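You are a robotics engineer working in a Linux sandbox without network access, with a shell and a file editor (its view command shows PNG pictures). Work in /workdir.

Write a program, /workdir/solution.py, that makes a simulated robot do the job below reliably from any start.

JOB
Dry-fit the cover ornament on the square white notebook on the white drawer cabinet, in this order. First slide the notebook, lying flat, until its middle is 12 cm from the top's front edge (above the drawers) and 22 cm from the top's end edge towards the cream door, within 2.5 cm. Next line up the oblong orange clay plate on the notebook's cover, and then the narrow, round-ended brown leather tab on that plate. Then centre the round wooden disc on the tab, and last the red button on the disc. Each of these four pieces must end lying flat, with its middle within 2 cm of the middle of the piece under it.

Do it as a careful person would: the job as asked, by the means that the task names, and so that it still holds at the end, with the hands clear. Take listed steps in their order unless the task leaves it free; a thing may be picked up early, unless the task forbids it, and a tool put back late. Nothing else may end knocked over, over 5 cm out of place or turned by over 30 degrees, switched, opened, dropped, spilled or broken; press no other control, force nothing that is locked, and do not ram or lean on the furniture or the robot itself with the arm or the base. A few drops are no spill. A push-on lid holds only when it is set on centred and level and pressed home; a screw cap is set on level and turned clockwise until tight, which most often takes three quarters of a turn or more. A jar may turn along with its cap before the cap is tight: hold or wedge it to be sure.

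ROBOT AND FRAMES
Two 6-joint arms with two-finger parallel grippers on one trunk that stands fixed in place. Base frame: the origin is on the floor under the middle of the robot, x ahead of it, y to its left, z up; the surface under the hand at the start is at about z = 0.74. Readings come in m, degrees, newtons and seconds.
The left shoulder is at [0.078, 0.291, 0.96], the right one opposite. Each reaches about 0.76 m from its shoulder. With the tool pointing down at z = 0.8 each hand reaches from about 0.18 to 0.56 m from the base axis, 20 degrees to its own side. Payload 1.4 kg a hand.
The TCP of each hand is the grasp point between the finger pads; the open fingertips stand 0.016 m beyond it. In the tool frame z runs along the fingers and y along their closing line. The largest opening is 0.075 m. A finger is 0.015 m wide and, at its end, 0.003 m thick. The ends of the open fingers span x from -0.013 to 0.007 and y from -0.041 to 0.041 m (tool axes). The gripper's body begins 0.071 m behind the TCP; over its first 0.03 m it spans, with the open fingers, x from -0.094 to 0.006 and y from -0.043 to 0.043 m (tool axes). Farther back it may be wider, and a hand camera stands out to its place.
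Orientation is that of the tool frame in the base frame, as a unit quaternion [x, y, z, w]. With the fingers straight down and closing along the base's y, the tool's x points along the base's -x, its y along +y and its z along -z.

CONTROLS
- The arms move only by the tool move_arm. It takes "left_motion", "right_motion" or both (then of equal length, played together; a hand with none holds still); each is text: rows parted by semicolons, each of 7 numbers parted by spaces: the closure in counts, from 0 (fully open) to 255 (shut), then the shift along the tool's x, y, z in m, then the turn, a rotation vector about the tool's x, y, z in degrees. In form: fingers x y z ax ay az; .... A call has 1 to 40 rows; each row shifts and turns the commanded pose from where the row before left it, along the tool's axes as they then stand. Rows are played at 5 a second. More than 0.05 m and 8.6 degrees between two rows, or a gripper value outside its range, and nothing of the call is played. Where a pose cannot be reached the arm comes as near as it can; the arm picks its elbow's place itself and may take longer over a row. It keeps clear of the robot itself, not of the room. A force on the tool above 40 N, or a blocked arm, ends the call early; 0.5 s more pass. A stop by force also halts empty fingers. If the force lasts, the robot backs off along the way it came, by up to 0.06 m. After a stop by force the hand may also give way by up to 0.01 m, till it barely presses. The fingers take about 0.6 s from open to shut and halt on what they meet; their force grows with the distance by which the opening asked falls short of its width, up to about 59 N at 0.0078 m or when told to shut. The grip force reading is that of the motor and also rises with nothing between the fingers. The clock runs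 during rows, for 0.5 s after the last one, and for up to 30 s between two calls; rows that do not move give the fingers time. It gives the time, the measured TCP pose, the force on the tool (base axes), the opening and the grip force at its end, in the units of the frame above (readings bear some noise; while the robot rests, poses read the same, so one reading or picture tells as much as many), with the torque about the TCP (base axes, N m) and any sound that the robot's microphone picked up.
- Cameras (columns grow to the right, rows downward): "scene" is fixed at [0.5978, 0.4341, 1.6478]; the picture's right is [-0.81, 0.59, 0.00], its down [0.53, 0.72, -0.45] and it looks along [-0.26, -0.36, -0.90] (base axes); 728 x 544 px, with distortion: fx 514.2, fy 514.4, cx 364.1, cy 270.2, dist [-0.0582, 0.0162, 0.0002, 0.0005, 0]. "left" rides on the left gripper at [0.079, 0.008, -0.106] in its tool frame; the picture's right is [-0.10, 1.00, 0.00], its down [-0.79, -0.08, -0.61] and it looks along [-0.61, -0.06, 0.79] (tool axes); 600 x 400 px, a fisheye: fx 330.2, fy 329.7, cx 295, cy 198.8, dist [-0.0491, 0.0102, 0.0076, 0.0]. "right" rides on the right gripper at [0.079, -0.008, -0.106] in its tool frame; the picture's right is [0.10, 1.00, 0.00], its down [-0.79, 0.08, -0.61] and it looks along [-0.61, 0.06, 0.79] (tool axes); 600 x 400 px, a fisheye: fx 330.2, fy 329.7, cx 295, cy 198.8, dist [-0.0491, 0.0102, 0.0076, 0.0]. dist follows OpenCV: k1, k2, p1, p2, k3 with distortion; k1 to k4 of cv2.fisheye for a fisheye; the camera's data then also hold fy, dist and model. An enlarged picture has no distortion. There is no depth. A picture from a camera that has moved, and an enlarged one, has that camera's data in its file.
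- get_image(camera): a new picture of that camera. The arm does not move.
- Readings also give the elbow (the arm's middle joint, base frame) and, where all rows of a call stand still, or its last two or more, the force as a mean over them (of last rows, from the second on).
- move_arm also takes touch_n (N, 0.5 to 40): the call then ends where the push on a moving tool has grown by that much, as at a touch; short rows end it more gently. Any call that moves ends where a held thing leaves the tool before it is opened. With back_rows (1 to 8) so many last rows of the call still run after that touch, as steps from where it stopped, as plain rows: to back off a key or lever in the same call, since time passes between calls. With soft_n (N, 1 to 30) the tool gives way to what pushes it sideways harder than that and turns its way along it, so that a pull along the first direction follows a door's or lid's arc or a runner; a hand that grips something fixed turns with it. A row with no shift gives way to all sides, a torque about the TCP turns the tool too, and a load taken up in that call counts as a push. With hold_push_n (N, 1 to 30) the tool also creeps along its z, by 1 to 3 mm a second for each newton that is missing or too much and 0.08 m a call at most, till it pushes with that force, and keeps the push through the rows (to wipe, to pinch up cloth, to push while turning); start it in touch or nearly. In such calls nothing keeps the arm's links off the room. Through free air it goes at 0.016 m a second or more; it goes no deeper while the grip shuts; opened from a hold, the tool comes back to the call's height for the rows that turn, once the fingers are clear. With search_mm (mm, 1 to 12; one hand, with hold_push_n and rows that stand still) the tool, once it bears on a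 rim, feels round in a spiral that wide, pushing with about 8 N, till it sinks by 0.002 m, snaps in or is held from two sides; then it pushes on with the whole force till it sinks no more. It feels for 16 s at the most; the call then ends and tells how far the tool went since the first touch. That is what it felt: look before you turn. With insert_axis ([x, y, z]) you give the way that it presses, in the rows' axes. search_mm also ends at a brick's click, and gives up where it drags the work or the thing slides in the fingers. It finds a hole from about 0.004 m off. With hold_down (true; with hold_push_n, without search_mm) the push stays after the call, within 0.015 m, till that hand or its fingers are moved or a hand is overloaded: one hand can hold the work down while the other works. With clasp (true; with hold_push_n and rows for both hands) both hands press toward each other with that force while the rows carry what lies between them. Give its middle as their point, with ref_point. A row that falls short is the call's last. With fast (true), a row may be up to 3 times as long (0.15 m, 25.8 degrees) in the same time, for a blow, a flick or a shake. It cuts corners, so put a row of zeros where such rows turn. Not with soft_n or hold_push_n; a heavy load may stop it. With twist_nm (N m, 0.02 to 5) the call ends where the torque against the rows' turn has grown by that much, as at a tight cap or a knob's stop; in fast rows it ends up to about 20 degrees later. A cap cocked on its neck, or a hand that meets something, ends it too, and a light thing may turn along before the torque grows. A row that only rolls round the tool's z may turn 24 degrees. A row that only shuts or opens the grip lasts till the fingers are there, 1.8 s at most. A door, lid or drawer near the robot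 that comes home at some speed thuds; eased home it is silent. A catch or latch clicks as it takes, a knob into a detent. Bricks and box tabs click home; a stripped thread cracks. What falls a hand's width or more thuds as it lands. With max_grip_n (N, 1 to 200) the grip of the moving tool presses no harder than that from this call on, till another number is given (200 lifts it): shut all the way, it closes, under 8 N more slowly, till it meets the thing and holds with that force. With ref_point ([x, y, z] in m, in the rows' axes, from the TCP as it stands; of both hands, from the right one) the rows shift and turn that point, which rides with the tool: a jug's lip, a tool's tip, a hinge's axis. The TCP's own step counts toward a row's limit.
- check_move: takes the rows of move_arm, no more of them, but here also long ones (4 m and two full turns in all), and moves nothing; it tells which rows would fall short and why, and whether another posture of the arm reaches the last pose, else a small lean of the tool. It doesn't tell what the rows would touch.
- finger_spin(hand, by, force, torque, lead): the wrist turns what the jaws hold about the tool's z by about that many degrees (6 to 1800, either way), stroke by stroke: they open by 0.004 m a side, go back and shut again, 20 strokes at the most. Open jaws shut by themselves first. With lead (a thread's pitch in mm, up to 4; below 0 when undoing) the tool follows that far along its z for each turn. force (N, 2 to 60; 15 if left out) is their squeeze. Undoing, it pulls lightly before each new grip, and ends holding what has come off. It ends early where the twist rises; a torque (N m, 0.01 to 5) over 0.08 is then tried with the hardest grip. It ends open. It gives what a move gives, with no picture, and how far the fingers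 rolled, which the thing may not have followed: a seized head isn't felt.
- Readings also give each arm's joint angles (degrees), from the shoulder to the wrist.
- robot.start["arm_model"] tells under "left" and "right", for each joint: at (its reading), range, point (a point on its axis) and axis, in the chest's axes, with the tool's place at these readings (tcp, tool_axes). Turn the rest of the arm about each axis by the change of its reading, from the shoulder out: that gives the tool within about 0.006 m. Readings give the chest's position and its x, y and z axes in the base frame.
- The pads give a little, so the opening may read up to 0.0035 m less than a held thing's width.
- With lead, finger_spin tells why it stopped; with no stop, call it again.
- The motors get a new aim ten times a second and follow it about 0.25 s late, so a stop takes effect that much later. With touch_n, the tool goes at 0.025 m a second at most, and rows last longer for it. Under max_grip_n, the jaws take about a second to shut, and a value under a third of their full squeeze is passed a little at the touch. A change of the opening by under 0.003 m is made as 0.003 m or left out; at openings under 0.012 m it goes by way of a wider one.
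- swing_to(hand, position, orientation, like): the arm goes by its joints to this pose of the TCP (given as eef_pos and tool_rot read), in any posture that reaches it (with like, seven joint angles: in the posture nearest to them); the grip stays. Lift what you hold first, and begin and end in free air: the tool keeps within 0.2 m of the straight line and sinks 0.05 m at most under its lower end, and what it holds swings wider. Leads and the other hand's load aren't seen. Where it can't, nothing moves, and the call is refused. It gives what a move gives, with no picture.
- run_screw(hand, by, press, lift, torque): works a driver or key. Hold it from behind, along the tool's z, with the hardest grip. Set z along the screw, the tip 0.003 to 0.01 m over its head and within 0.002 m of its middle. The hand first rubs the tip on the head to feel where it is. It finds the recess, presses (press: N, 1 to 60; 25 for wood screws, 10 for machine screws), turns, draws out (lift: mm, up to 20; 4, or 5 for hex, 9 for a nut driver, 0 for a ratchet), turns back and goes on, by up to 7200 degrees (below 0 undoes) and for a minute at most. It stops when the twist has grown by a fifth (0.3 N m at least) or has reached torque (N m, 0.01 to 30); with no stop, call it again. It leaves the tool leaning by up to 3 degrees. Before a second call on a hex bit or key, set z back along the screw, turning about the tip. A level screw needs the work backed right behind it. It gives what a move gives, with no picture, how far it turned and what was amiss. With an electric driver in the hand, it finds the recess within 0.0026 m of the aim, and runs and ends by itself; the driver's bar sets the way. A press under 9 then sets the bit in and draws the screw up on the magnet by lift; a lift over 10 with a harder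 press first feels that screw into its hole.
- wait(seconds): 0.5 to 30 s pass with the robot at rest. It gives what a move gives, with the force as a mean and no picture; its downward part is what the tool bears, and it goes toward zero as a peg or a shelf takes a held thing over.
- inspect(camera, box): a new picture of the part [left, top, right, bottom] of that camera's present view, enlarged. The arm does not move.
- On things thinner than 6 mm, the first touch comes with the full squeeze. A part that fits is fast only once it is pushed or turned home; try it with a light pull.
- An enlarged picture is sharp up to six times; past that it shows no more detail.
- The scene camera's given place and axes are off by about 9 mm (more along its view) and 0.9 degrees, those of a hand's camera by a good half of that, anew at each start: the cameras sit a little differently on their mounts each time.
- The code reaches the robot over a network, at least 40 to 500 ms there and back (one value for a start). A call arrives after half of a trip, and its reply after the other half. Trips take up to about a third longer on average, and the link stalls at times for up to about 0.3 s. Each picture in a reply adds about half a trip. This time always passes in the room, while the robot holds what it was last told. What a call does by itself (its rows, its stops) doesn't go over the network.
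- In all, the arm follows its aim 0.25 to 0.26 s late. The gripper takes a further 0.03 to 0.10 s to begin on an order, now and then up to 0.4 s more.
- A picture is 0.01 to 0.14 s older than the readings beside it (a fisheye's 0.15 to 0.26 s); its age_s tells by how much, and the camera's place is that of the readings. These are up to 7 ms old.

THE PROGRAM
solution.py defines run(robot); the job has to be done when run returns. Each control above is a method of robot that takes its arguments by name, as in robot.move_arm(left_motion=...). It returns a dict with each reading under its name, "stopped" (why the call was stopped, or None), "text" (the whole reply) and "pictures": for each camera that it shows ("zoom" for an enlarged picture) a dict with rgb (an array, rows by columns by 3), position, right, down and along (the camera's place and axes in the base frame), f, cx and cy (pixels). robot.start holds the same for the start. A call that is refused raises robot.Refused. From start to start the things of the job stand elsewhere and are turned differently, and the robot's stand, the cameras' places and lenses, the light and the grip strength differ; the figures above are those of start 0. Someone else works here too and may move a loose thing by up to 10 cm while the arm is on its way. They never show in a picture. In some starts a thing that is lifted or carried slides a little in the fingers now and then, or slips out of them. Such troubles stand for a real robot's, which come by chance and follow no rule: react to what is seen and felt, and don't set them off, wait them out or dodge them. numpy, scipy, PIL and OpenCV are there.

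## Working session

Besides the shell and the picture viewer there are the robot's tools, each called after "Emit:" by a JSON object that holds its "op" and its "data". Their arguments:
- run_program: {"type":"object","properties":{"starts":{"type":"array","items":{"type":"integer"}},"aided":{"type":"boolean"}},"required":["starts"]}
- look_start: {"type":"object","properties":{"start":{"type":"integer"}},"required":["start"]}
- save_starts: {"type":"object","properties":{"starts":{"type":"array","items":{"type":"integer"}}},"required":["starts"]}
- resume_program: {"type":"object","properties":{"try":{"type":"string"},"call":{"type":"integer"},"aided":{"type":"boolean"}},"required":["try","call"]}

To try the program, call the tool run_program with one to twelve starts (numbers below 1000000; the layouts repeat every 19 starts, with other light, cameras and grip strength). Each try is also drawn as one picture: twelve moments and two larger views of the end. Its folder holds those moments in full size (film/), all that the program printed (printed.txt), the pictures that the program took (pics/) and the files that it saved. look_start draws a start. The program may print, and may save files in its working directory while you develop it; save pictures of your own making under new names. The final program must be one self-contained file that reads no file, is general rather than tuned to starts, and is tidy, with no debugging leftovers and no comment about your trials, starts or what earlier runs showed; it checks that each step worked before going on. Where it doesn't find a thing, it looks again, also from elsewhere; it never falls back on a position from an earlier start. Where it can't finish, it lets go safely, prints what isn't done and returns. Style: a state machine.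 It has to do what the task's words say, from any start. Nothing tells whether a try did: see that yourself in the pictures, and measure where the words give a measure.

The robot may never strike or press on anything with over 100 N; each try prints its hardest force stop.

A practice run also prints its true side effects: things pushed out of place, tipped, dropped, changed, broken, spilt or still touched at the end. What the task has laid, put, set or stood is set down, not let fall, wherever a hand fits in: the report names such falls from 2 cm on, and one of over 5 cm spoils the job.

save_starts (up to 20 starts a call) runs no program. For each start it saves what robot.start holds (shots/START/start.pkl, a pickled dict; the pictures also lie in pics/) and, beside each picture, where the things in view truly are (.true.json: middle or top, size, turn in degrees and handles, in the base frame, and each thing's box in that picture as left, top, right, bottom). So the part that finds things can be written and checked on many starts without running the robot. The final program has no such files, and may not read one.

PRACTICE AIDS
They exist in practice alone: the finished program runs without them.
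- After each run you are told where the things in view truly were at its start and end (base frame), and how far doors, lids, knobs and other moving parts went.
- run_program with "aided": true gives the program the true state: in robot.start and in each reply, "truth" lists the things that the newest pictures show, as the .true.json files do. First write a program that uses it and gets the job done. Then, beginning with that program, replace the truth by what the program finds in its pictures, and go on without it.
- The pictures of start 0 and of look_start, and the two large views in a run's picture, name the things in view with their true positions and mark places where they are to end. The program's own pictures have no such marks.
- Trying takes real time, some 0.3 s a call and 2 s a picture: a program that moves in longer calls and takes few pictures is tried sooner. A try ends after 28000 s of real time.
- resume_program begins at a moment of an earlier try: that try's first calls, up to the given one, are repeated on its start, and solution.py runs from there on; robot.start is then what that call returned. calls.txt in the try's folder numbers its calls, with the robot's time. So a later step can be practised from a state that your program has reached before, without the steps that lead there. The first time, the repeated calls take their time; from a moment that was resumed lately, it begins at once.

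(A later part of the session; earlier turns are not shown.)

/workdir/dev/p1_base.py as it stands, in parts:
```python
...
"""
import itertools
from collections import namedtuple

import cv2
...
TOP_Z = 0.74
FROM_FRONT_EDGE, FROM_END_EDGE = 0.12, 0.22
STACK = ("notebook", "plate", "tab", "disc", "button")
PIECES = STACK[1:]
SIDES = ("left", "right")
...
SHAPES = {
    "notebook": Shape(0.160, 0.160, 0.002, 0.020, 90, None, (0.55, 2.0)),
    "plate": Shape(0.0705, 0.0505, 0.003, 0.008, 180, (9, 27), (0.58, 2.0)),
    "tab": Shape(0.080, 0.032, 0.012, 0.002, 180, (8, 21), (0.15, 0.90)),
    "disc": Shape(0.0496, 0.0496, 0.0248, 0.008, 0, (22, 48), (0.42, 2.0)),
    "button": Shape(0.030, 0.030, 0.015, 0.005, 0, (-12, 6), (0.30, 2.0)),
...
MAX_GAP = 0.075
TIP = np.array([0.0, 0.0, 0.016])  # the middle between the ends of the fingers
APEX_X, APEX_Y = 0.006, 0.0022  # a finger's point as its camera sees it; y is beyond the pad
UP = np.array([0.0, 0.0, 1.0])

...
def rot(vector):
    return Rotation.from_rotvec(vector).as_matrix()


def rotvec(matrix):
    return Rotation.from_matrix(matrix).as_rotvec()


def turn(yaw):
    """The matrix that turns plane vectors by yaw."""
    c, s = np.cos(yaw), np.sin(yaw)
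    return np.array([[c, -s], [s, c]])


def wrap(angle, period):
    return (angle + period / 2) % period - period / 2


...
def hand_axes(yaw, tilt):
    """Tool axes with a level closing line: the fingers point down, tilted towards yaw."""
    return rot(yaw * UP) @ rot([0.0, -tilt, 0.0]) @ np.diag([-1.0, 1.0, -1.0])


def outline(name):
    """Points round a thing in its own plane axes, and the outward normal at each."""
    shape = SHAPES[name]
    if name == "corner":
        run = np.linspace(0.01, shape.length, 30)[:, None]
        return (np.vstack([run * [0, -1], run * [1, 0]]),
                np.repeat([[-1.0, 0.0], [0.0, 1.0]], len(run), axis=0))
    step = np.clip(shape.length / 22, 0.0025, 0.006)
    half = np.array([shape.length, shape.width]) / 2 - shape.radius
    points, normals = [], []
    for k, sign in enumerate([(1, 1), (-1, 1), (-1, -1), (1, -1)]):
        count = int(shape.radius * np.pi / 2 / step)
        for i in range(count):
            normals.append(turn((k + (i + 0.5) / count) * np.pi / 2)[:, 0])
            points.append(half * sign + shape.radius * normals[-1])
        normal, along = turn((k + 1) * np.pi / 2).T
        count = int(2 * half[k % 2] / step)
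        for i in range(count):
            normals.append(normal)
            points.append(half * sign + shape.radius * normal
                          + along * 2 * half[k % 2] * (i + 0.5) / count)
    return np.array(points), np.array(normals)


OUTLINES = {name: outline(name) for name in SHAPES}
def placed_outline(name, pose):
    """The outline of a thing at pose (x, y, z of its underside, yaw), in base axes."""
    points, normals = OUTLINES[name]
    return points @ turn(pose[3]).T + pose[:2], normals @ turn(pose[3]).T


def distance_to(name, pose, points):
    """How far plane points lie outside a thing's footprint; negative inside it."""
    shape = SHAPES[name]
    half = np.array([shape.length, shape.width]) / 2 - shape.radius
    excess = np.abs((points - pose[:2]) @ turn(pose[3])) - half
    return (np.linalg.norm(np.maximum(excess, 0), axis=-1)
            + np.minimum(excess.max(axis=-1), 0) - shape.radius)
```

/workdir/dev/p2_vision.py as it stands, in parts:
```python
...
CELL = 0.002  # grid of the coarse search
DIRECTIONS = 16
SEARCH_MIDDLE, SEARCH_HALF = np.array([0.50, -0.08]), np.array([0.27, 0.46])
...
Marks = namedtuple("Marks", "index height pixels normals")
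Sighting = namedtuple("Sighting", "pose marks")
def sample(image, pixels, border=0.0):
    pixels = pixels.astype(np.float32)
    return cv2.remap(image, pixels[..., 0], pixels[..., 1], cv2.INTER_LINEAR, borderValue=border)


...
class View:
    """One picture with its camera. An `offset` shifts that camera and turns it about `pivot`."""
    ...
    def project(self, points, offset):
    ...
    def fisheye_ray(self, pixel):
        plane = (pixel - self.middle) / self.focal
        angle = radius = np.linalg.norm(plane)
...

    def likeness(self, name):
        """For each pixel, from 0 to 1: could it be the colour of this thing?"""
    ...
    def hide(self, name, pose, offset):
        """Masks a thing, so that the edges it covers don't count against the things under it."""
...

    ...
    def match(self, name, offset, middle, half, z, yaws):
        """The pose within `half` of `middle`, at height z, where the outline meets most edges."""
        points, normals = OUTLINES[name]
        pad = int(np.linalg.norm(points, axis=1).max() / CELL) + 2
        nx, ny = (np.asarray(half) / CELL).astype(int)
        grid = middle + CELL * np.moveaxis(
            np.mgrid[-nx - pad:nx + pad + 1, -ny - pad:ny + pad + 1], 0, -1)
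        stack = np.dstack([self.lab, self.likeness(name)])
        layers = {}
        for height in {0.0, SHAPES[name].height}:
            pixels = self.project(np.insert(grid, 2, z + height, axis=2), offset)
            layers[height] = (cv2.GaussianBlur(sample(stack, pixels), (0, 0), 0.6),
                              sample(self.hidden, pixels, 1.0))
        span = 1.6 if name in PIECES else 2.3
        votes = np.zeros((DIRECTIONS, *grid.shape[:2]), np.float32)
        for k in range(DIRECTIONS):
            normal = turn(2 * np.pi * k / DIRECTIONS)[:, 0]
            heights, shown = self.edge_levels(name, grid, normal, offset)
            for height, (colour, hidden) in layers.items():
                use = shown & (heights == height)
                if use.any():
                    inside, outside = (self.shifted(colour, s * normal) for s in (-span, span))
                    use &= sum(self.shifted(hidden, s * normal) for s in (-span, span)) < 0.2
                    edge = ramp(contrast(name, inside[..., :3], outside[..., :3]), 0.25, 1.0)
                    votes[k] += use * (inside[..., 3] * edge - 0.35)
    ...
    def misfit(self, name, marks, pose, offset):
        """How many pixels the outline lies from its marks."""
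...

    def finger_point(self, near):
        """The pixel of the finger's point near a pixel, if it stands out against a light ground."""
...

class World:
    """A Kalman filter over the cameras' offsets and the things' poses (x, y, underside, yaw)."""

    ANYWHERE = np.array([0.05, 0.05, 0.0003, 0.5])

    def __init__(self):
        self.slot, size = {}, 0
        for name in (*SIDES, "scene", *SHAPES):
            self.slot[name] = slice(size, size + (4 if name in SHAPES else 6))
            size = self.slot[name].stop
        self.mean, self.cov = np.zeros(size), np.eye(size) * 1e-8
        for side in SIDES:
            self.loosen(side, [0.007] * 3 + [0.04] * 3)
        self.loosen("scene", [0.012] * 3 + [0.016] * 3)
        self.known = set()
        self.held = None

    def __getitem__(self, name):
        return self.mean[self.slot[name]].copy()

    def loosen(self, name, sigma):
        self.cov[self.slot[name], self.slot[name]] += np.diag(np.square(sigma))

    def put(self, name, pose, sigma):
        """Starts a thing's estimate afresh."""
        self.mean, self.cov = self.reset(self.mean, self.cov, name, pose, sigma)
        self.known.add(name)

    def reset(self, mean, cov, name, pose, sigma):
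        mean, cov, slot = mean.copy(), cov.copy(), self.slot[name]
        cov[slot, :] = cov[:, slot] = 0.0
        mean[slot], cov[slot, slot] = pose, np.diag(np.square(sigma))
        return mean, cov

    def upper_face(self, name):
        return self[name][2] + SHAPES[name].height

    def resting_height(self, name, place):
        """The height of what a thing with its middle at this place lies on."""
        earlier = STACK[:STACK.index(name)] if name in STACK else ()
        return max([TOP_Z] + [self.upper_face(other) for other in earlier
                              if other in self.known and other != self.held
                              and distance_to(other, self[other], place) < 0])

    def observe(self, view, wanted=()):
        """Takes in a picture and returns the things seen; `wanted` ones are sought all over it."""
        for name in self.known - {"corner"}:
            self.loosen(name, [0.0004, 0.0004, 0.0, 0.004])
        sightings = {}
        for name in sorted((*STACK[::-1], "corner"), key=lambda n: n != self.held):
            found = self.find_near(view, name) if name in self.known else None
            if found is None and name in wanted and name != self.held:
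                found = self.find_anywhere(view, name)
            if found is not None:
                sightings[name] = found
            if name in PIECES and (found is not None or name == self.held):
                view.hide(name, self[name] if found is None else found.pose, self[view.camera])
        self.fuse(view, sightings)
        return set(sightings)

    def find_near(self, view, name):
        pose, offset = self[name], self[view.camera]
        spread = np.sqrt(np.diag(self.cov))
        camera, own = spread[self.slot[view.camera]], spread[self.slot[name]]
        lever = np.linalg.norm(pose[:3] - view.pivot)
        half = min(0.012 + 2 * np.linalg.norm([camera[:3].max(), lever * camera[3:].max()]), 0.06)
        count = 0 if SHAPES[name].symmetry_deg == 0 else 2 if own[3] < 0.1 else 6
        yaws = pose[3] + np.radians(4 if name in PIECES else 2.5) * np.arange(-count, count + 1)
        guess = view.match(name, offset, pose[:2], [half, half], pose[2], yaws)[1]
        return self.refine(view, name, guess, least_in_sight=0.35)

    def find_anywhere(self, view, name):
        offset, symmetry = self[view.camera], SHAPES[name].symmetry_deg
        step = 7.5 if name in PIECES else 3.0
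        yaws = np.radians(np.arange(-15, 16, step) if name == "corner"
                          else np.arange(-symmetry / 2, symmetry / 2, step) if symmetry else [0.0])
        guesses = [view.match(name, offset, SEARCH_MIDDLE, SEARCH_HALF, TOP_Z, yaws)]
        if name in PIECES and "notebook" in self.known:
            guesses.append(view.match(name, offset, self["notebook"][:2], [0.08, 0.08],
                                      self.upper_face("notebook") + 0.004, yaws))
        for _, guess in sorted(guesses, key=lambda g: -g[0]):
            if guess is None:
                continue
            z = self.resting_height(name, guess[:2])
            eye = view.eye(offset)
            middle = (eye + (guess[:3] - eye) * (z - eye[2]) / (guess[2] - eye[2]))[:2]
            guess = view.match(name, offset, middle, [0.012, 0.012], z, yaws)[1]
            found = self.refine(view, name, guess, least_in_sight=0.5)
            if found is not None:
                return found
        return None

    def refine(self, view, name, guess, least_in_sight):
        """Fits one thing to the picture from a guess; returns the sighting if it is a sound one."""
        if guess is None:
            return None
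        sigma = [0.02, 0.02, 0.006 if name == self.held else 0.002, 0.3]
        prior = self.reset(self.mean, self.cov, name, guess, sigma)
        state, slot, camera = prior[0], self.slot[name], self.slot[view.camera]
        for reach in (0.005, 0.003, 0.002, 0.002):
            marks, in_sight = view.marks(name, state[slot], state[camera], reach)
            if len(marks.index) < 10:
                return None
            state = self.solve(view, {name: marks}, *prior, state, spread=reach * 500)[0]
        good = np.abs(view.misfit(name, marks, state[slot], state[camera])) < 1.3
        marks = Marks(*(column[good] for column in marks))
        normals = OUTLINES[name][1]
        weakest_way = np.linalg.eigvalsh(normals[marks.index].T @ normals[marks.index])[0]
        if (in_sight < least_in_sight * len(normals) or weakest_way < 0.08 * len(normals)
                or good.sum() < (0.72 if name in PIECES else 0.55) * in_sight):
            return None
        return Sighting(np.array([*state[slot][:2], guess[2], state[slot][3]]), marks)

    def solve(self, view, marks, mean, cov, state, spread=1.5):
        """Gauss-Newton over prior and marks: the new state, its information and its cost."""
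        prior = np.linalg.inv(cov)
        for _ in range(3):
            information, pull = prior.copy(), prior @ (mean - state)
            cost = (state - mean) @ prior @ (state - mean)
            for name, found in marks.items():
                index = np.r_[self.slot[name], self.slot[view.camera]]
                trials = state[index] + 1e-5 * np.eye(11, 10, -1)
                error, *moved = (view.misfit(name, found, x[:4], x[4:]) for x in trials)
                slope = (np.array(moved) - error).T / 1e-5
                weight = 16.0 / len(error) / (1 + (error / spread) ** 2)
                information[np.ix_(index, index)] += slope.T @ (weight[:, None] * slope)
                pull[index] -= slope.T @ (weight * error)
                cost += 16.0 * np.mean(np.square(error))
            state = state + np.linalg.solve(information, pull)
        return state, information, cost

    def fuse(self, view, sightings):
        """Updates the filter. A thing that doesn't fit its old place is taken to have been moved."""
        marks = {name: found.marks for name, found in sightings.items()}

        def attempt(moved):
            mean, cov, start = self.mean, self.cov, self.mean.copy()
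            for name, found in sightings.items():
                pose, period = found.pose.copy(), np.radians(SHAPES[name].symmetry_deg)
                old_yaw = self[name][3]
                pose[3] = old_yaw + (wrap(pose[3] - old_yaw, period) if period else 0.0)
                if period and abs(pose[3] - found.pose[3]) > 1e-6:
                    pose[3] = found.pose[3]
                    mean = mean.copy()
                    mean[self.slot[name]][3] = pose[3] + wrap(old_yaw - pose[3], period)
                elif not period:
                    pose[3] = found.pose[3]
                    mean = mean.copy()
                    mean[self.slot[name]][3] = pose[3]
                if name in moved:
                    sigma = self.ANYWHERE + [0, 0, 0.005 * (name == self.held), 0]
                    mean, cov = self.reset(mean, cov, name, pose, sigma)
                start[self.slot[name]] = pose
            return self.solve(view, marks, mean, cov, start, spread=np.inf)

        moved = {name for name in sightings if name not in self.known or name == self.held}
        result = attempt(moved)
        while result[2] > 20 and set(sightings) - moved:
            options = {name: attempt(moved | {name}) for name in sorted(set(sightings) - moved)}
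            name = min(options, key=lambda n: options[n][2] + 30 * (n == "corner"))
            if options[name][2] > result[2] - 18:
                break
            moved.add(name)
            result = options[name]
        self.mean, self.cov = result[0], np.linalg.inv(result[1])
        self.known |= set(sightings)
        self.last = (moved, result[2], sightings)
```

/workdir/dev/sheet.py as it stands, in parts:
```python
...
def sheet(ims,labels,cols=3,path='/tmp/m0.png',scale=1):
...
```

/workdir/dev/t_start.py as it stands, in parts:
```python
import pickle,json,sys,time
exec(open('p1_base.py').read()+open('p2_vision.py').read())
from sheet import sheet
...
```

View /tmp/m0.png

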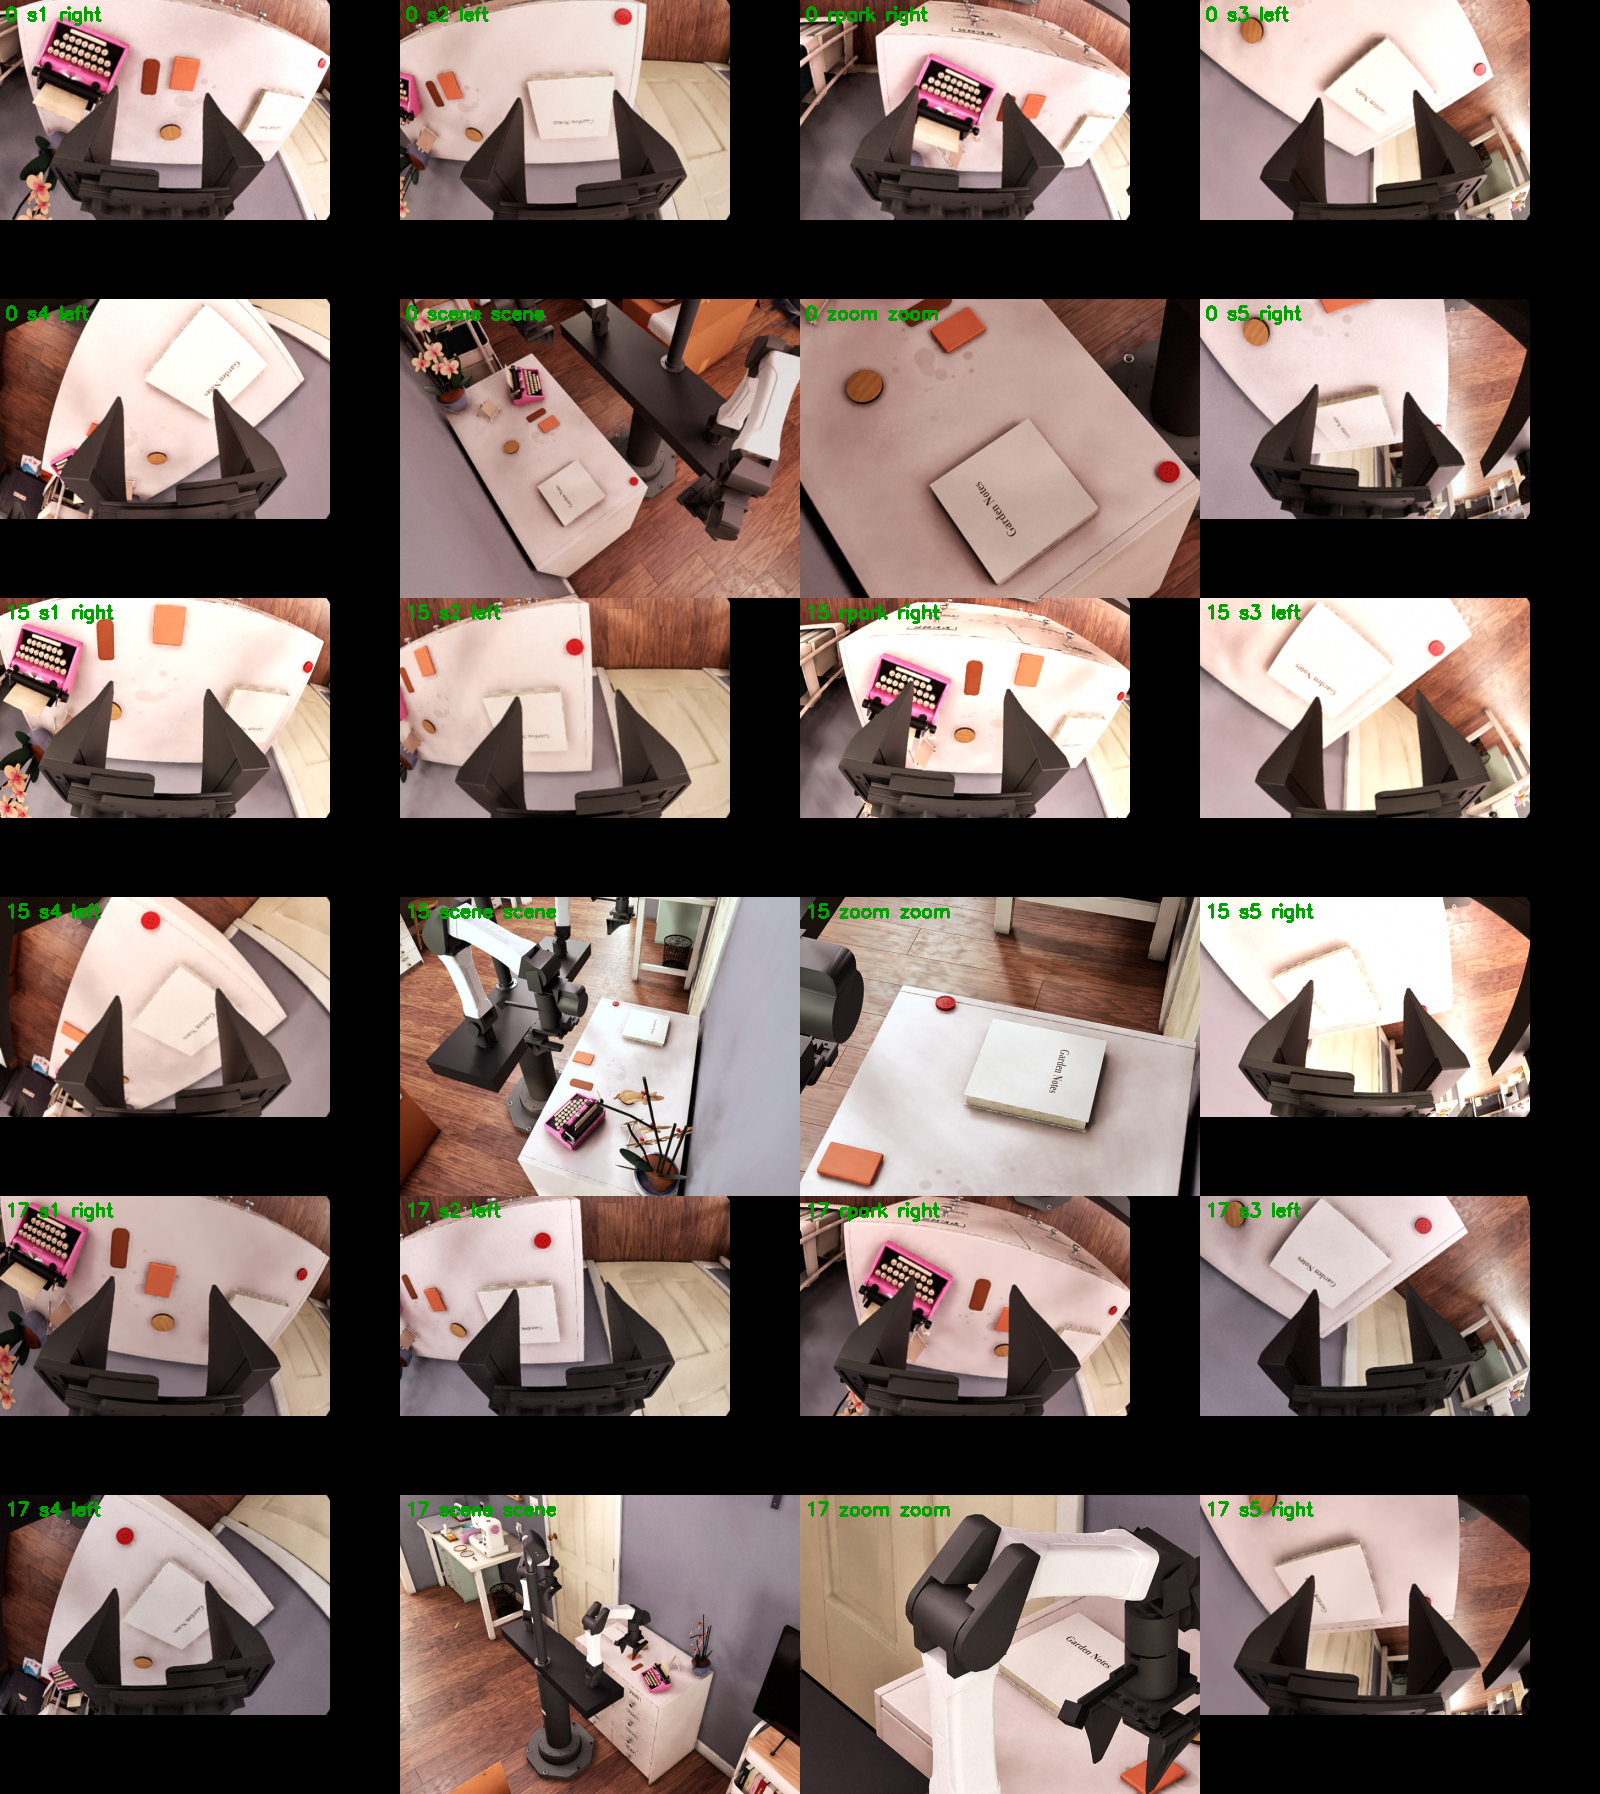

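```bash
cd /workdir/dev; cat exp2.py; cat > /tmp/v2.py <<'E'
import pickle,sys,numpy as np
from scipy.spatial.transform import Rotation as Rot
np.set_printoptions(precision=1,suppress=True,linewidth=200)
L=pickle.load(open('/workdir/runs/004_start1/log.pkl','rb'))
TIP=np.array([0,0,.016])
for i,(n,kw,r) in enumerate(L[:40]):
    if n=='move_arm':
        h='left' if 'left_motion' in kw else 'right'
        p=np.array(r[h+'_eef_pos']);R=Rot.from_quat(r[h+'_tool_rot']).as_matrix(); c,Rc=kw['cmd'][h]
        print(i,kw['tag'],h[0],'cmd',(c+Rc@TIP)*1000,'tip',(p+R@TIP)*1000,np.degrees(Rot.from_matrix(R@Rc.T).as_rotvec()),r[h+'_contact_force'])
    elif n=='get_image':
        nb=[t for t in r['truth'] if 'notebook' in t['name']]
        print(i,kw['tag'],'IMG',[(t['centre'],t['yaw']) for t in nb])
E
python3 /tmp/v2.py
```

```text
TIP=np.array([0,0,.016])
def run(robot):
    g=Rig(robot); K={h:Kin(robot.start,h) for h in ('left','right')}
    def truth(name):
        return np.array([t for t in g.truth if name in t['name']][0].get('centre',0))
    def snap(h,tag,scene=False):
        r=g.call('get_image',tag,camera=h)
        if scene:
            r=g.call('get_image',tag,camera='scene'); g.truth=r['truth']+g.truth
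            print('   truth',tag,[(t['name'].split()[-1],t['centre'],t['yaw'],t['tilt']) for t in r['truth'] if 'tilt' in t])
    def tip(h):
        p,R=g.meas(h); return p+R@TIP
    def go(h,p,R=None,fine=0,**kw):
        R=g.cmd[h][1] if R is None else R
        p=np.array(p)-R@TIP
        assert K[h].ik(p,R)[1]<1e-3
        g.goto(h,p,R,still=1,**kw); Rt=R
        for i in range(fine):
            pm,Rm=g.meas(h); e=p-pm
            if np.abs(e).max()<.0015: break
            g.goto(h,g.cmd[h][0]+e,Rt@Rm.T@g.cmd[h][1],tag='  fine',still=1)
    def touch(h,xy,depth=.003):
        for i in range(12):
            t=tip(h); e=np.r_[np.array(xy)-t[:2],-.004]
            g.goto(h,g.cmd[h][0]+e*[.7,.7,1],tag='  touch',still=1)
            if t[2]-tip(h)[2]<.001 and g.meas(h)[0][2]-g.cmd[h][0][2]>.007: break
        print('   touched at',tip(h).round(4))
    def tilt_for(h,spots):
        for tl in range(0,45,5):
            if all(K[h].ik(np.r_[p[:2],.80]-tool(y,tl)@TIP,tool(y,tl))[0][2]>np.radians(38) for p,y in spots): return tl
    g.truth=robot.start['truth']
    try:
        top=np.array([t for t in g.truth if 'cabinet' in t['name']][0]['top']); goal=top+[-.099,.16,0]
        go('right',[.30,-.25,.92],tool(0,0),tag='park'); snap('right','park')
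        go('left',[.36,goal[1]+.08,.92],tool(0,0),tag='look'); snap('left','look',True)
        nb=truth('notebook'); tl=tilt_for('left',[(nb,0),(goal,0)]); print('tilt',tl)
        go('left',[nb[0],nb[1],.82],tool(0,tl),tag='over'); snap('left','over')
        go('left',[nb[0],nb[1],.772],tag='over',fine=2); touch('left',nb[:2]); snap('left','touch')
        g.goto('left',g.cmd['left'][0]+[0,0,-.012],tag='press'); t0=tip('left')
        d=np.r_[(goal-nb)[:2],0]
        g.goto('left',g.cmd['left'][0]+d,tag='drag',step=.01,still=1); snap('left','dragged',True)
        for i in range(2):
            e=t0+d-tip('left'); e[2]=0; g.goto('left',g.cmd['left'][0]+e,tag='drag',step=.01,still=1)
        p=g.meas('left')[0]; g.goto('left',np.r_[g.cmd['left'][0][:2],p[2]+.02],tag='lift',step=.01)
        go('left',[.36,goal[1]+.05,.90],tool(0,0),tag='look'); snap('left','look',True)
        go('left',[.28,.40,.92],tool(0,0),tag='park')
        under='notebook'; zu=.76
        for name,w,th in [('slab',.05,.008),('tab',.032,.002),('blank',.05,.008),('button',.03,.005)]:
            h='left' if name=='button' else 'right'
            p=truth(name); u=truth(under); sh=K[h].pt[0]
            yaws=[0,0] if name in('slab','tab') else [np.degrees(np.arctan2(q[1]-sh[1],q[0]-sh[0])) for q in (p,u)]
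            tl=tilt_for(h,[(p,yaws[0]),(u,yaws[1])]); print('=====',name,'tilt',tl,yaws)
            op=int(max(0,255*(1-(w+.024)/.075)))
            go(h,[p[0],p[1],.83],tool(yaws[0],tl),grip=op,tag='over'); snap(h,'over '+name)
            go(h,[p[0],p[1],.765],tag='over',fine=3); snap(h,'low '+name)
            go(h,[p[0],p[1],.75],tag='over'); touch(h,p[:2]); snap(h,'down '+name)
            g.goto(h,g.cmd[h][0],grip=255,still=6,tag='grip',max_grip_n=20); snap(h,'grip '+name)
            g.goto(h,g.cmd[h][0]+[0,0,.065],tag='lift',step=.015); snap(h,'lift '+name,True)
            go(h,[u[0],u[1],zu+.025],tool(yaws[1],tl),tag='carry',fine=3); snap(h,'carried '+name)
            go(h,[u[0],u[1],zu+.01],tag='lower'); touch(h,u[:2]); snap(h,'set '+name)
            g.goto(h,g.cmd[h][0]+[0,0,.005],tag='ease',still=1)
            g.goto(h,g.cmd[h][0],grip=int(255*(1-(w+.012)/.075)),still=4,tag='open')
            g.goto(h,g.cmd[h][0]+[0,0,.06],tag='lift',step=.01); snap(h,'left '+name,True)
            if name=='blank': go('right',[.30,-.25,.92],tool(0,0),tag='park',grip=0)
            under=name; zu+=th
        go('left',[.28,.40,.92],tool(0,0),tag='park',grip=0); snap('left','end',True)
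        pic=robot.start['pictures']['scene']; X=(np.r_[goal[:2],.76]-pic['position']); u=pic['f']*X@pic['right']/(X@pic['along'])+pic['cx']; v=pic['f']*X@pic['down']/(X@pic['along'])+pic['cy']
        r=g.call('inspect','zoom',camera='scene',box=[int(u-80),int(v-60),int(u+80),int(v+60)]); print(r['text'],{a:(b if a!='rgb' else b.shape) for a,b in r['pictures']['zoom'].items()})
    finally:
        g.save()
1 park r cmd [ 300. -250.  920.] tip [ 301.2 -249.4  919.9] [ 0.2  0.2 -0.1] [3.2, 2.2, 0.7]
2 park IMG [([0.53, 0.09, 0.75], 180.0)]
3 look l cmd [360.  90. 920.] tip [358.9  91.3 922.7] [-0.5 -0.1 -0.2] [-3.9, 3.7, -2.2]
4 look IMG [([0.53, 0.09, 0.75], 180.0)]
5 look IMG [([0.53, 0.09, 0.75], 180.0)]
6 over l cmd [530.  90. 820.] tip [532.5  87.  823.8] [-0.6 -0.3 -0. ] [5.1, -3.3, 1.7]
7 over IMG [([0.53, 0.09, 0.75], 180.0)]
8 over l cmd [530.  90. 772.] tip [533.3  86.5 782. ] [-0.8 -0.7 -0.1] [5.2, -1.2, 0.6]
9   fine l cmd [526.7  93.5 762. ] tip [529.7  89.4 771.3] [-0.8 -0.7  0. ] [-1.7, -0.3, 0.9]
10   touch l cmd [527.   93.9 758. ] tip [529.6  89.5 767. ] [-0.8 -0.7  0. ] [-0.9, -0.2, 1.4]
11   touch l cmd [527.3  94.3 754. ] tip [529.2  89.9 762.3] [-0.8 -0.7  0. ] [0.4, -0.4, 2.4]
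12   touch l cmd [527.8  94.4 750. ] tip [529.2  89.8 760.6] [-0.8 -0.7  0. ] [4.0, -3.1, 3.7]
13   touch l cmd [528.4  94.5 746. ] tip [529.1  89.9 760.4] [-0.8 -0.5  0. ] [-1.4, 0.1, 5.3]
14 touch IMG [([0.53, 0.09, 0.75], 180.0)]
15 press l cmd [528.4  94.5 734. ] tip [529.3  89.9 759.7] [-0.8 -0.5  0. ] [-1.8, 0.3, 7.9]
16 drag l cmd [411.4  14.5 734. ] tip [451.4  19.5 760. ] [ 0.1 -7.9  0.5] [4.5, 3.1, 7.5]
17 dragged IMG [([0.465, 0.034, 0.75], 178.0)]
18 dragged IMG [([0.465, 0.033, 0.75], 178.0)]
19 drag l cmd [372.3   4.9 734. ] tip [417.6   4.5 760.5] [-0.4 -8.7  0.1] [7.7, 0.0, 6.5]
20 drag l cmd [367.1  10.3 734. ] tip [417.3   5.2 760.9] [-1.4 -9.9  0.2] [7.8, -1.7, 7.0]
21 lift l cmd [367.1  10.3 780.2] tip [366.7  15.3 772.8] [ 0.9  0.3 -0. ] [0.3, 0.6, -2.1]
22 look l cmd [360.  60. 900.] tip [358.7  61.8 891.7] [0.7 0.5 0. ] [-3.7, 2.0, -3.7]
23 look IMG [([0.414, 0.025, 0.75], -179.0)]
24 look IMG [([0.414, 0.025, 0.75], -179.0)]
25 park l cmd [280. 400. 920.] tip [278.2 401.2 918.9] [0.5 0.2 0.1] [-1.9, -1.1, -1.9]
26 over r cmd [ 511. -189.  830.] tip [ 513.9 -188.5  836.4] [ 0.2 -0.5  0.2] [-1.5, -0.4, -0.2]
27 over slab IMG [([0.414, 0.025, 0.75], -179.0)]
28 over r cmd [ 511. -189.  765.] tip [ 514.7 -187.6  773.8] [ 0.3 -0.9  0.2] [2.9, 0.9, 1.7]
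29   fine r cmd [ 507.3 -190.4  756.2] tip [ 510.2 -189.1  762.8] [ 0.5 -0.8  0.1] [0.6, 0.5, 0.9]
30   fine r cmd [ 508.2 -190.3  758.4] tip [ 509.2 -189.4  762.3] [ 0.3 -0.5  0. ] [-6.7, -1.9, 0.0]
31   fine r cmd [ 510.  -189.9  761.1] tip [ 511.6 -188.8  766.1] [ 0.2 -0.2 -0.1] [-7.3, -2.2, 0.5]
32 low slab IMG [([0.414, 0.025, 0.75], -179.0)]
33 over r cmd [ 511. -189.  750.] tip [ 513.7 -188.   755. ] [ 0.3 -0.6 -0.1] [0.3, 0.2, 1.0]
34   touch r cmd [ 509.1 -189.7  746. ] tip [ 510.8 -188.6  748.9] [ 0.2 -0.2 -0.1] [4.4, 1.3, 1.4]
35   touch r cmd [ 509.2 -190.   742. ] tip [ 511.  -189.   748.7] [ 0.2 -0.3 -0.1] [5.7, 2.0, 2.2]
36   touch r cmd [ 509.2 -189.9  738. ] tip [ 511.  -189.2  748.4] [ 0.2 -0.3 -0.1] [1.0, -0.2, 3.1]
37 down slab IMG [([0.414, 0.025, 0.75], -179.0)]
38 grip r cmd [ 509.2 -189.9  738. ] tip [ 511.6 -189.8  747.7] [-0.1 -0.6 -0.1] [-2.8, -0.7, 2.2]
39 grip slab IMG [([0.414, 0.025, 0.75], -179.0)]
```

```bash
cd /workdir/dev; cat > /tmp/v3.py <<'E'
import pickle,sys
sys.path.insert(0,'/workdir/dev')
from sheet import sheet
L=pickle.load(open('/workdir/runs/004_start1/log.pkl','rb'))
ims=[];lb=[]
for i,(n,kw,r) in enumerate(L):
    if n=='get_image' and kw['camera']!='scene' and kw['tag'].split()[0] in('touch','dragged','carried','left','low','lift'):
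        ims.append(r['pictures'][kw['camera']]['rgb']); lb.append(f"{i} {kw['tag']}")
sheet(ims,lb,cols=4,scale=0.66)
import numpy as np
for s in range(19):
    d=pickle.load(open(f'/workdir/shots/{s}/start.pkl','rb'))
    if s<8: print(s,d['left_eef_pos'],d['right_eef_pos'],d['left_tool_rot'],d['chest position'])
print(d['arm_model']['right'])
E
python3 /tmp/v3.py
```

```text
0 [0.2957, 0.1565, 0.9936] [0.3933, -0.2061, 0.9166] [0.002, 1.0, 0.004, 0.002] [-0.0002, 0.0, 0.9603]
1 [0.3586, 0.482, 0.9483] [0.3143, -0.2373, 0.9829] [-0.001, 1.0, 0.008, 0.002] [0.0002, -0.0002, 0.9601]
2 [0.3604, 0.4886, 0.9129] [0.3724, -0.1885, 0.9169] [-0.001, 1.0, 0.003, -0.003] [-0.0, -0.0002, 0.9602]
3 [0.2718, 0.4531, 0.9525] [0.3577, -0.1669, 0.9165] [-0.003, 1.0, 0.005, -0.001] [-0.0001, -0.0002, 0.9599]
4 [0.2589, 0.4633, 1.0004] [0.3153, -0.1059, 0.9538] [-0.001, 1.0, 0.005, -0.001] [0.0001, 0.0, 0.96]
5 [0.2688, 0.4511, 0.9905] [0.366, -0.1473, 0.9171] [0.001, 1.0, 0.005, -0.001] [-0.0001, -0.0, 0.96]
6 [0.3549, 0.4848, 0.9407] [0.3362, -0.2064, 0.9772] [-0.002, 1.0, 0.009, 0.003] [0.0002, 0.0001, 0.9601]
7 [0.3677, 0.4678, 0.9453] [0.2878, -0.1673, 1.0183] [-0.001, 1.0, 0.008, 0.002] [0.0001, -0.0, 0.96]
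{'at': [7.87, 2.39, 0.0, 96.6, 80.38, 89.66, 7.96], 'range': [[-148.0, 173.0], [-88.0, 118.0], [0.0, 0.0], [2.0, 175.0], [-88.0, 88.0], [2.0, 178.0], [-118.0, 118.0]], 'point': [[0.06, -0.3, -0.0409], [0.0798, -0.2972, 0.0], [0.0798, -0.2972, 0.0], [0.0907, -0.2957, 0.2638], [0.3397, -0.2613, 0.2848], [0.3796, -0.2558, 0.2112], [0.3409, -0.261, 0.1755]], 'axis': [[0.0, 0.0, 1.0], [-0.1369, 0.9906, 0.0], [0.0, 0.0, 0.0], [-0.1369, 0.9906, 0.0], [-0.1369, 0.9906, 0.0], [-0.9905, -0.1369, -0.011], [0.0101, 0.0073, -0.9999]], 'slides': [False, False, False, False, False, False, False], 'tcp': [0.2982, -0.2599, 0.044], 'tool_axes': [[-1.0, 0.0017, -0.0101], [0.0016, 1.0, 0.0074], [0.0101, 0.0073, -0.9999]]}
```

View /tmp/m0.png

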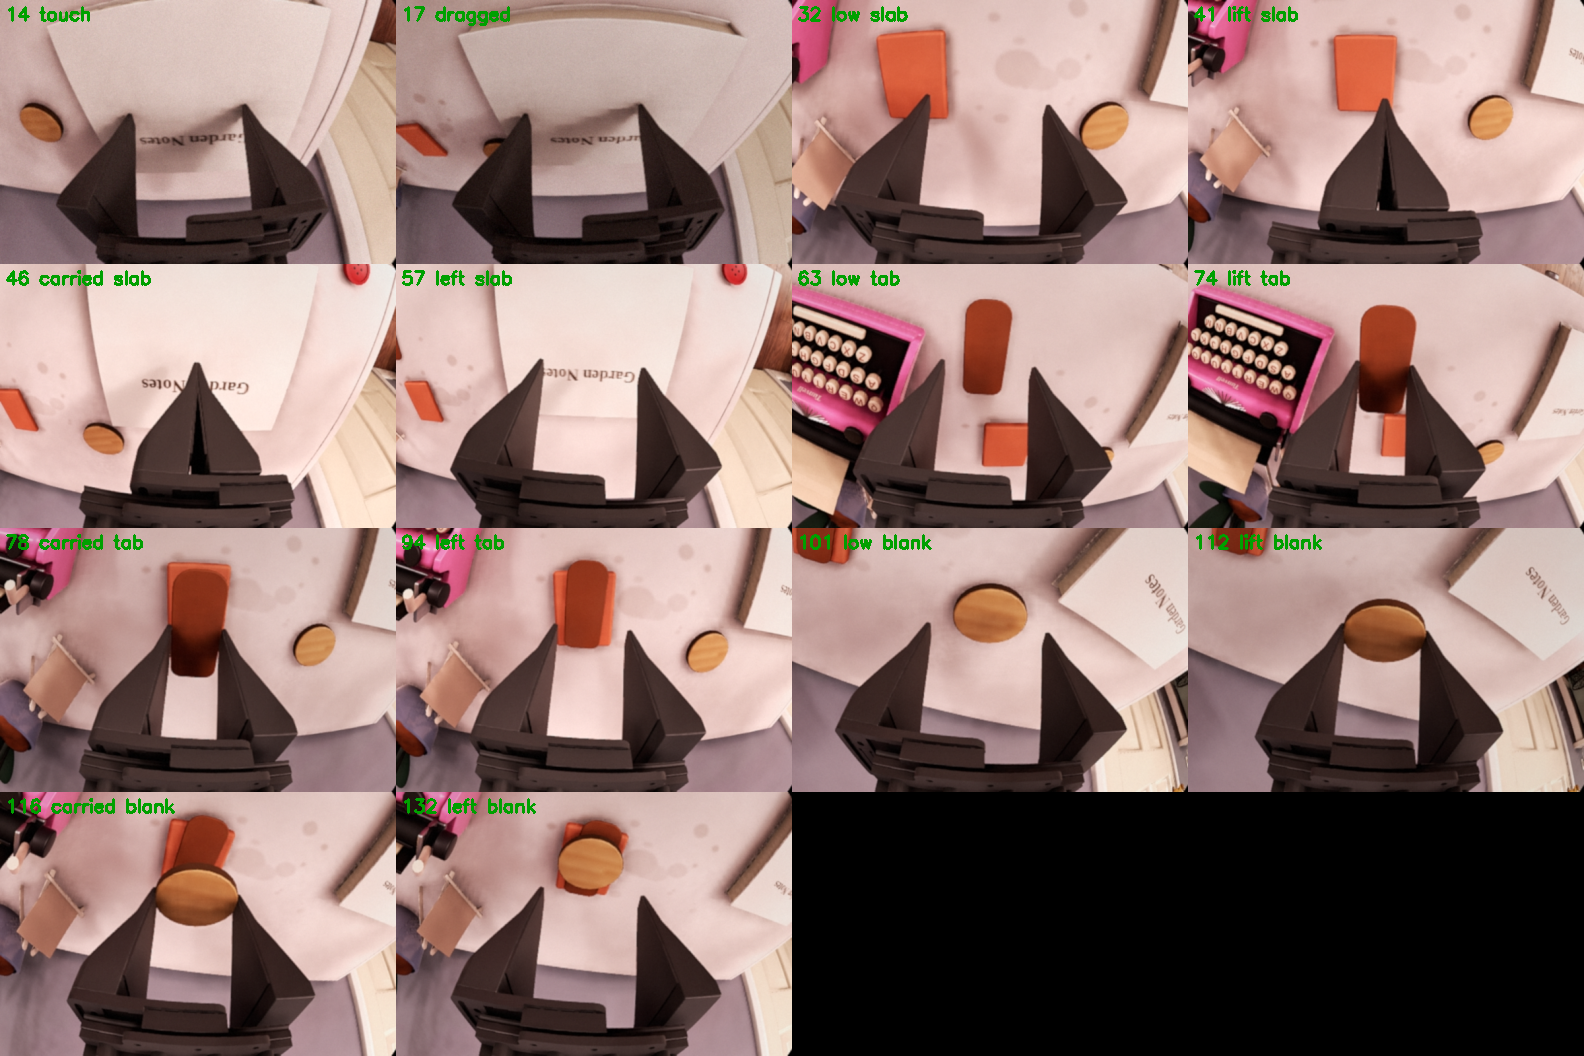

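```bash
cd /workdir/dev; python3 - <<'E'
import re
s=open('p1_base.py').read()
s=s.replace('''import itertools
from collections import namedtuple
''','''from collections import Counter, namedtuple
from enum import Enum, auto
''')
s=s.replace('''TIP = np.array([0.0, 0.0, 0.016])  # the middle between the ends of the fingers
APEX_X, APEX_Y = 0.006, 0.0022  # a finger's point as its camera sees it; y is beyond the pad
''','''TIP = np.array([0.002, 0.0, 0.016])  # between the ends of the fingers, where a thing is pinched
APEX = np.array([0.006, 0.0022, 0.016])  # a finger's point; its y counts from the pad
''')
s=s.replace('''    return Rotation.from_rotvec(vector).as_matrix()
''','''    return cv2.Rodrigues(np.array(vector, float))[0]
''')
s=s.replace('''def wrap(angle, period):''','''def heading(yaw):
    return turn(yaw)[:, 0]


def wrap(angle, period):''')
s=s.replace("normals.append(turn((k + (i + 0.5) / count) * np.pi / 2)[:, 0])","normals.append(heading((k + (i + 0.5) / count) * np.pi / 2))")
s=s.replace('''            + np.minimum(excess.max(axis=-1), 0) - shape.radius)
''','''            + np.minimum(excess.max(axis=-1), 0) - shape.radius)


def clearance(name, pose, places, other, other_pose):
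    """The room between two things, for each of the places that the first one's middle may take."""
    points = placed_outline(other, other_pose)[0] - (places - pose[:2])[..., None, :]
    return np.minimum(distance_to(name, pose, points).min(axis=-1),
                      distance_to(other, other_pose, places))


def grid_round(middle, half, step):
    xs, ys = (step * np.arange(-round(h / step), round(h / step) + 1) for h in half)
    return middle + np.stack(np.meshgrid(xs, ys, indexing="ij"), axis=-1)
''')
open('p1_base.py','w').write(s)

s=open('p2_vision.py').read()
s=s[:s.index('class World:')]
s=s.replace("normal = turn(2 * np.pi * k / DIRECTIONS)[:, 0]","normal = heading(2 * np.pi * k / DIRECTIONS)")
s=s.replace('''        grid = middle + CELL * np.moveaxis(
            np.mgrid[-nx - pad:nx + pad + 1, -ny - pad:ny + pad + 1], 0, -1)
''','''        grid = grid_round(middle, (CELL * (nx + pad), CELL * (ny + pad)), CELL)
''')
s+='''class World:
    """A Kalman filter over the cameras' offsets and the things' poses (x, y, underside, yaw)."""

    ANYWHERE = (0.05, 0.05, 0.0003, 0.5)

    def __init__(self):
        self.slot, size = {}, 0
        for name in (*SIDES, "scene", *SHAPES):
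            self.slot[name] = slice(size, size + (4 if name in SHAPES else 6))
            size = self.slot[name].stop
        self.mean, self.cov = np.zeros(size), np.eye(size) * 1e-8
        for side in SIDES:
            self.loosen(side, [0.006] * 3 + [0.04] * 3)
        self.loosen("scene", [0.012] * 3 + [0.016] * 3)
        self.known = {}  # for each thing with a known place, how often it has been seen there

    def __getitem__(self, name):
        return self.mean[self.slot[name]].copy()

    def loosen(self, name, sigma):
        self.cov[self.slot[name], self.slot[name]] += np.diag(np.square(sigma))

    def put(self, name, pose, sigma=0.01):
        """Notes that a thing has been brought to about this pose."""
        self.mean, self.cov = self.reset(self.mean, self.cov, name, pose,
                                         [sigma, sigma, 0.0003, 10 * sigma])
        self.known[name] = 1

    def forget(self, name):
        self.known.pop(name, None)

    def reset(self, mean, cov, name, pose, sigma):
        mean, cov, slot = mean.copy(), cov.copy(), self.slot[name]
        cov[slot, :] = cov[:, slot] = 0.0
        mean[slot], cov[slot, slot] = pose, np.diag(np.square(sigma))
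        return mean, cov

    def upper_face(self, name):
        return self[name][2] + SHAPES[name].height

    def resting_height(self, name, place):
        """The height of what a thing with its middle at this place lies on."""
        earlier = STACK[:STACK.index(name)] if name in STACK else ()
        return max([TOP_Z] + [self.upper_face(other) for other in earlier if other in self.known
                              and distance_to(other, self[other], place) < 0])

    def riders(self, name):
        """The pieces that lie on a thing."""
        return [other for other in STACK[STACK.index(name) + 1:] if other in self.known
                and distance_to(name, self[name], self[other][:2]) < 0]

    def inside_top(self, points):
        """How far plane points lie inside the top's front edge and end edge."""
        corner = self["corner"]
        return ((points - corner[:2]) @ turn(corner[3]) * [1, -1]).min(axis=-1)

    def observe(self, view, wanted=()):
        """Takes in a picture and returns the things seen; `wanted` ones are sought all over it."""
        for name in set(self.known) - {"corner"}:
            self.loosen(name, [0.0004, 0.0004, 0.0, 0.004])
        sightings = {}
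        for name in (*STACK[::-1], "corner"):
            found = self.find_near(view, name, self[name]) if name in self.known else None
            if found is None and name in wanted:
                found = self.find_anywhere(view, name)
            if found is not None:
                sightings[name] = found
                if name in PIECES:
                    view.hide(name, found.pose, self[view.camera])
        self.fuse(view, sightings)
        for name in PIECES:
            pose = self[name]
            z = self.resting_height(name, pose[:2])
            if name in self.known and abs(z - pose[2]) > 0.0015:
                self.put(name, [*pose[:2], z, pose[3]])
        return set(sightings)

    def find_near(self, view, name, pose, held=False):
        spread = np.sqrt(np.diag(self.cov))
        camera, own = spread[self.slot[view.camera]], spread[self.slot[name]]
        lever = np.linalg.norm(pose[:3] - view.pivot)
        doubt = np.linalg.norm([camera[:3].max(), lever * camera[3:].max(), own[:2].max()])
        half = min(0.008 + 2 * doubt, 0.06)
        count = 0 if SHAPES[name].symmetry_deg == 0 else 2 if own[3] < 0.05 else 5
        yaws = pose[3] + np.radians(4 if name in PIECES else 2.5) * np.arange(-count, count + 1)
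        guess = view.match(name, self[view.camera], pose[:2], [half, half], pose[2], yaws)[1]
        return self.refine(view, name, guess, least_in_sight=0.35, held=held)

    def find_anywhere(self, view, name):
        offset, symmetry = self[view.camera], SHAPES[name].symmetry_deg
        step = 7.5 if name in PIECES else 3.0
        yaws = np.radians(np.arange(-15, 16, step) if name == "corner"
                          else np.arange(-symmetry / 2, symmetry / 2, step) if symmetry else [0.0])
        guesses = [view.match(name, offset, SEARCH_MIDDLE, SEARCH_HALF, TOP_Z, yaws)]
        if name in PIECES and "notebook" in self.known:
            guesses.append(view.match(name, offset, self["notebook"][:2], [0.08, 0.08],
                                      self.upper_face("notebook") + 0.004, yaws))
        for _, guess in sorted(guesses, key=lambda g: -g[0]):
            if guess is None:
                continue
            z = self.resting_height(name, guess[:2])
            eye = view.eye(offset)
            middle = (eye + (guess[:3] - eye) * (z - eye[2]) / (guess[2] - eye[2]))[:2]
            guess = view.match(name, offset, middle, [0.012, 0.012], z, yaws)[1]
            found = self.refine(view, name, guess, least_in_sight=0.5)
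            if found is not None and (name == "corner" or self.on_cabinet(view, name, found.pose)):
                return found
        return None

    def on_cabinet(self, view, name, pose):
        """Whether a thing at this pose lies on the cabinet, with its white round it."""
        if "corner" in self.known and self.inside_top(pose[:2]) < -0.02:
            return False
        points, normals = placed_outline(name, pose)
        pixels = view.project(np.insert(points + 0.02 * normals, 2, TOP_Z, axis=1),
                              self[view.camera])[None]
        return pose[2] > TOP_Z + 0.01 or sample(view.likeness("corner"), pixels).mean() > 0.35

    def refine(self, view, name, guess, least_in_sight, held=False):
        """Fits one thing to the picture from a guess; returns the sighting if it is a sound one."""
        if guess is None:
            return None
        prior = self.reset(self.mean, self.cov, name, guess, [0.02, 0.02, 0.002, 0.3])
        if held:  # it moves with the camera, so it says nothing about where that is
            prior = self.reset(*prior, view.camera, self[view.camera], [1e-4] * 6)
        state, slot, camera = prior[0], self.slot[name], self.slot[view.camera]
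        for reach in (0.005, 0.003, 0.002, 0.002):
            marks, in_sight = view.marks(name, state[slot], state[camera], reach)
            if len(marks.index) < 10:
                return None
            state = self.solve(view, {name: marks}, *prior, state, spread=reach * 500)[0]
        good = np.abs(view.misfit(name, marks, state[slot], state[camera])) < 1.3
        marks = Marks(*(column[good] for column in marks))
        normals = OUTLINES[name][1]
        weakest_way = np.linalg.eigvalsh(normals[marks.index].T @ normals[marks.index])[0]
        if (in_sight < least_in_sight * len(normals) or weakest_way < 0.08 * len(normals)
                or good.sum() < (0.72 if name in PIECES else 0.55) * in_sight):
            return None
        pose = state[slot].copy()
        pose[2] = pose[2] if held else guess[2]
        return Sighting(pose, marks)

    def solve(self, view, marks, mean, cov, state, spread=np.inf):
        """Gauss-Newton over prior and marks: the new state, its information and its cost."""
        prior = np.linalg.inv(cov)
        for _ in range(3):
            information, pull = prior.copy(), prior @ (mean - state)
            cost = (state - mean) @ prior @ (state - mean)
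            for name, found in marks.items():
                index = np.r_[self.slot[name], self.slot[view.camera]]
                trials = state[index] + 1e-5 * np.eye(11, 10, -1)
                error, *moved = (view.misfit(name, found, x[:4], x[4:]) for x in trials)
                slope = (np.array(moved) - error).T / 1e-5
                weight = 16.0 / len(error) / (1 + (error / spread) ** 2)
                information[np.ix_(index, index)] += slope.T @ (weight[:, None] * slope)
                pull[index] -= slope.T @ (weight * error)
                cost += 16.0 * np.mean(np.square(error))
            state = state + np.linalg.solve(information, pull)
        return state, information, cost

    def fuse(self, view, sightings):
        """Updates the filter. A thing that doesn't fit its old place is taken to have been moved."""
        marks = {name: found.marks for name, found in sightings.items()}
        start = self.mean.copy()
        for name, found in sightings.items():
            period, yaw = np.radians(SHAPES[name].symmetry_deg), self.slot[name].stop - 1
            old_turn = wrap(self.mean[yaw] - found.pose[3], period) if period else 0.0
            self.mean[yaw], start[self.slot[name]] = found.pose[3] + old_turn, found.pose

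        def attempt(moved):
            prior = self.mean, self.cov
            for name in moved:
                prior = self.reset(*prior, name, sightings[name].pose, self.ANYWHERE)
            return self.solve(view, marks, *prior, start)

        moved = set(sightings) - set(self.known)
        result = attempt(moved)
        while result[2] > 20 and set(sightings) - moved:
            options = {name: attempt(moved | {name}) for name in sorted(set(sightings) - moved)}
            name = min(options, key=lambda n: options[n][2] + 30 * (n == "corner"))
            if options[name][2] > result[2] - 18:
                break
            moved.add(name)
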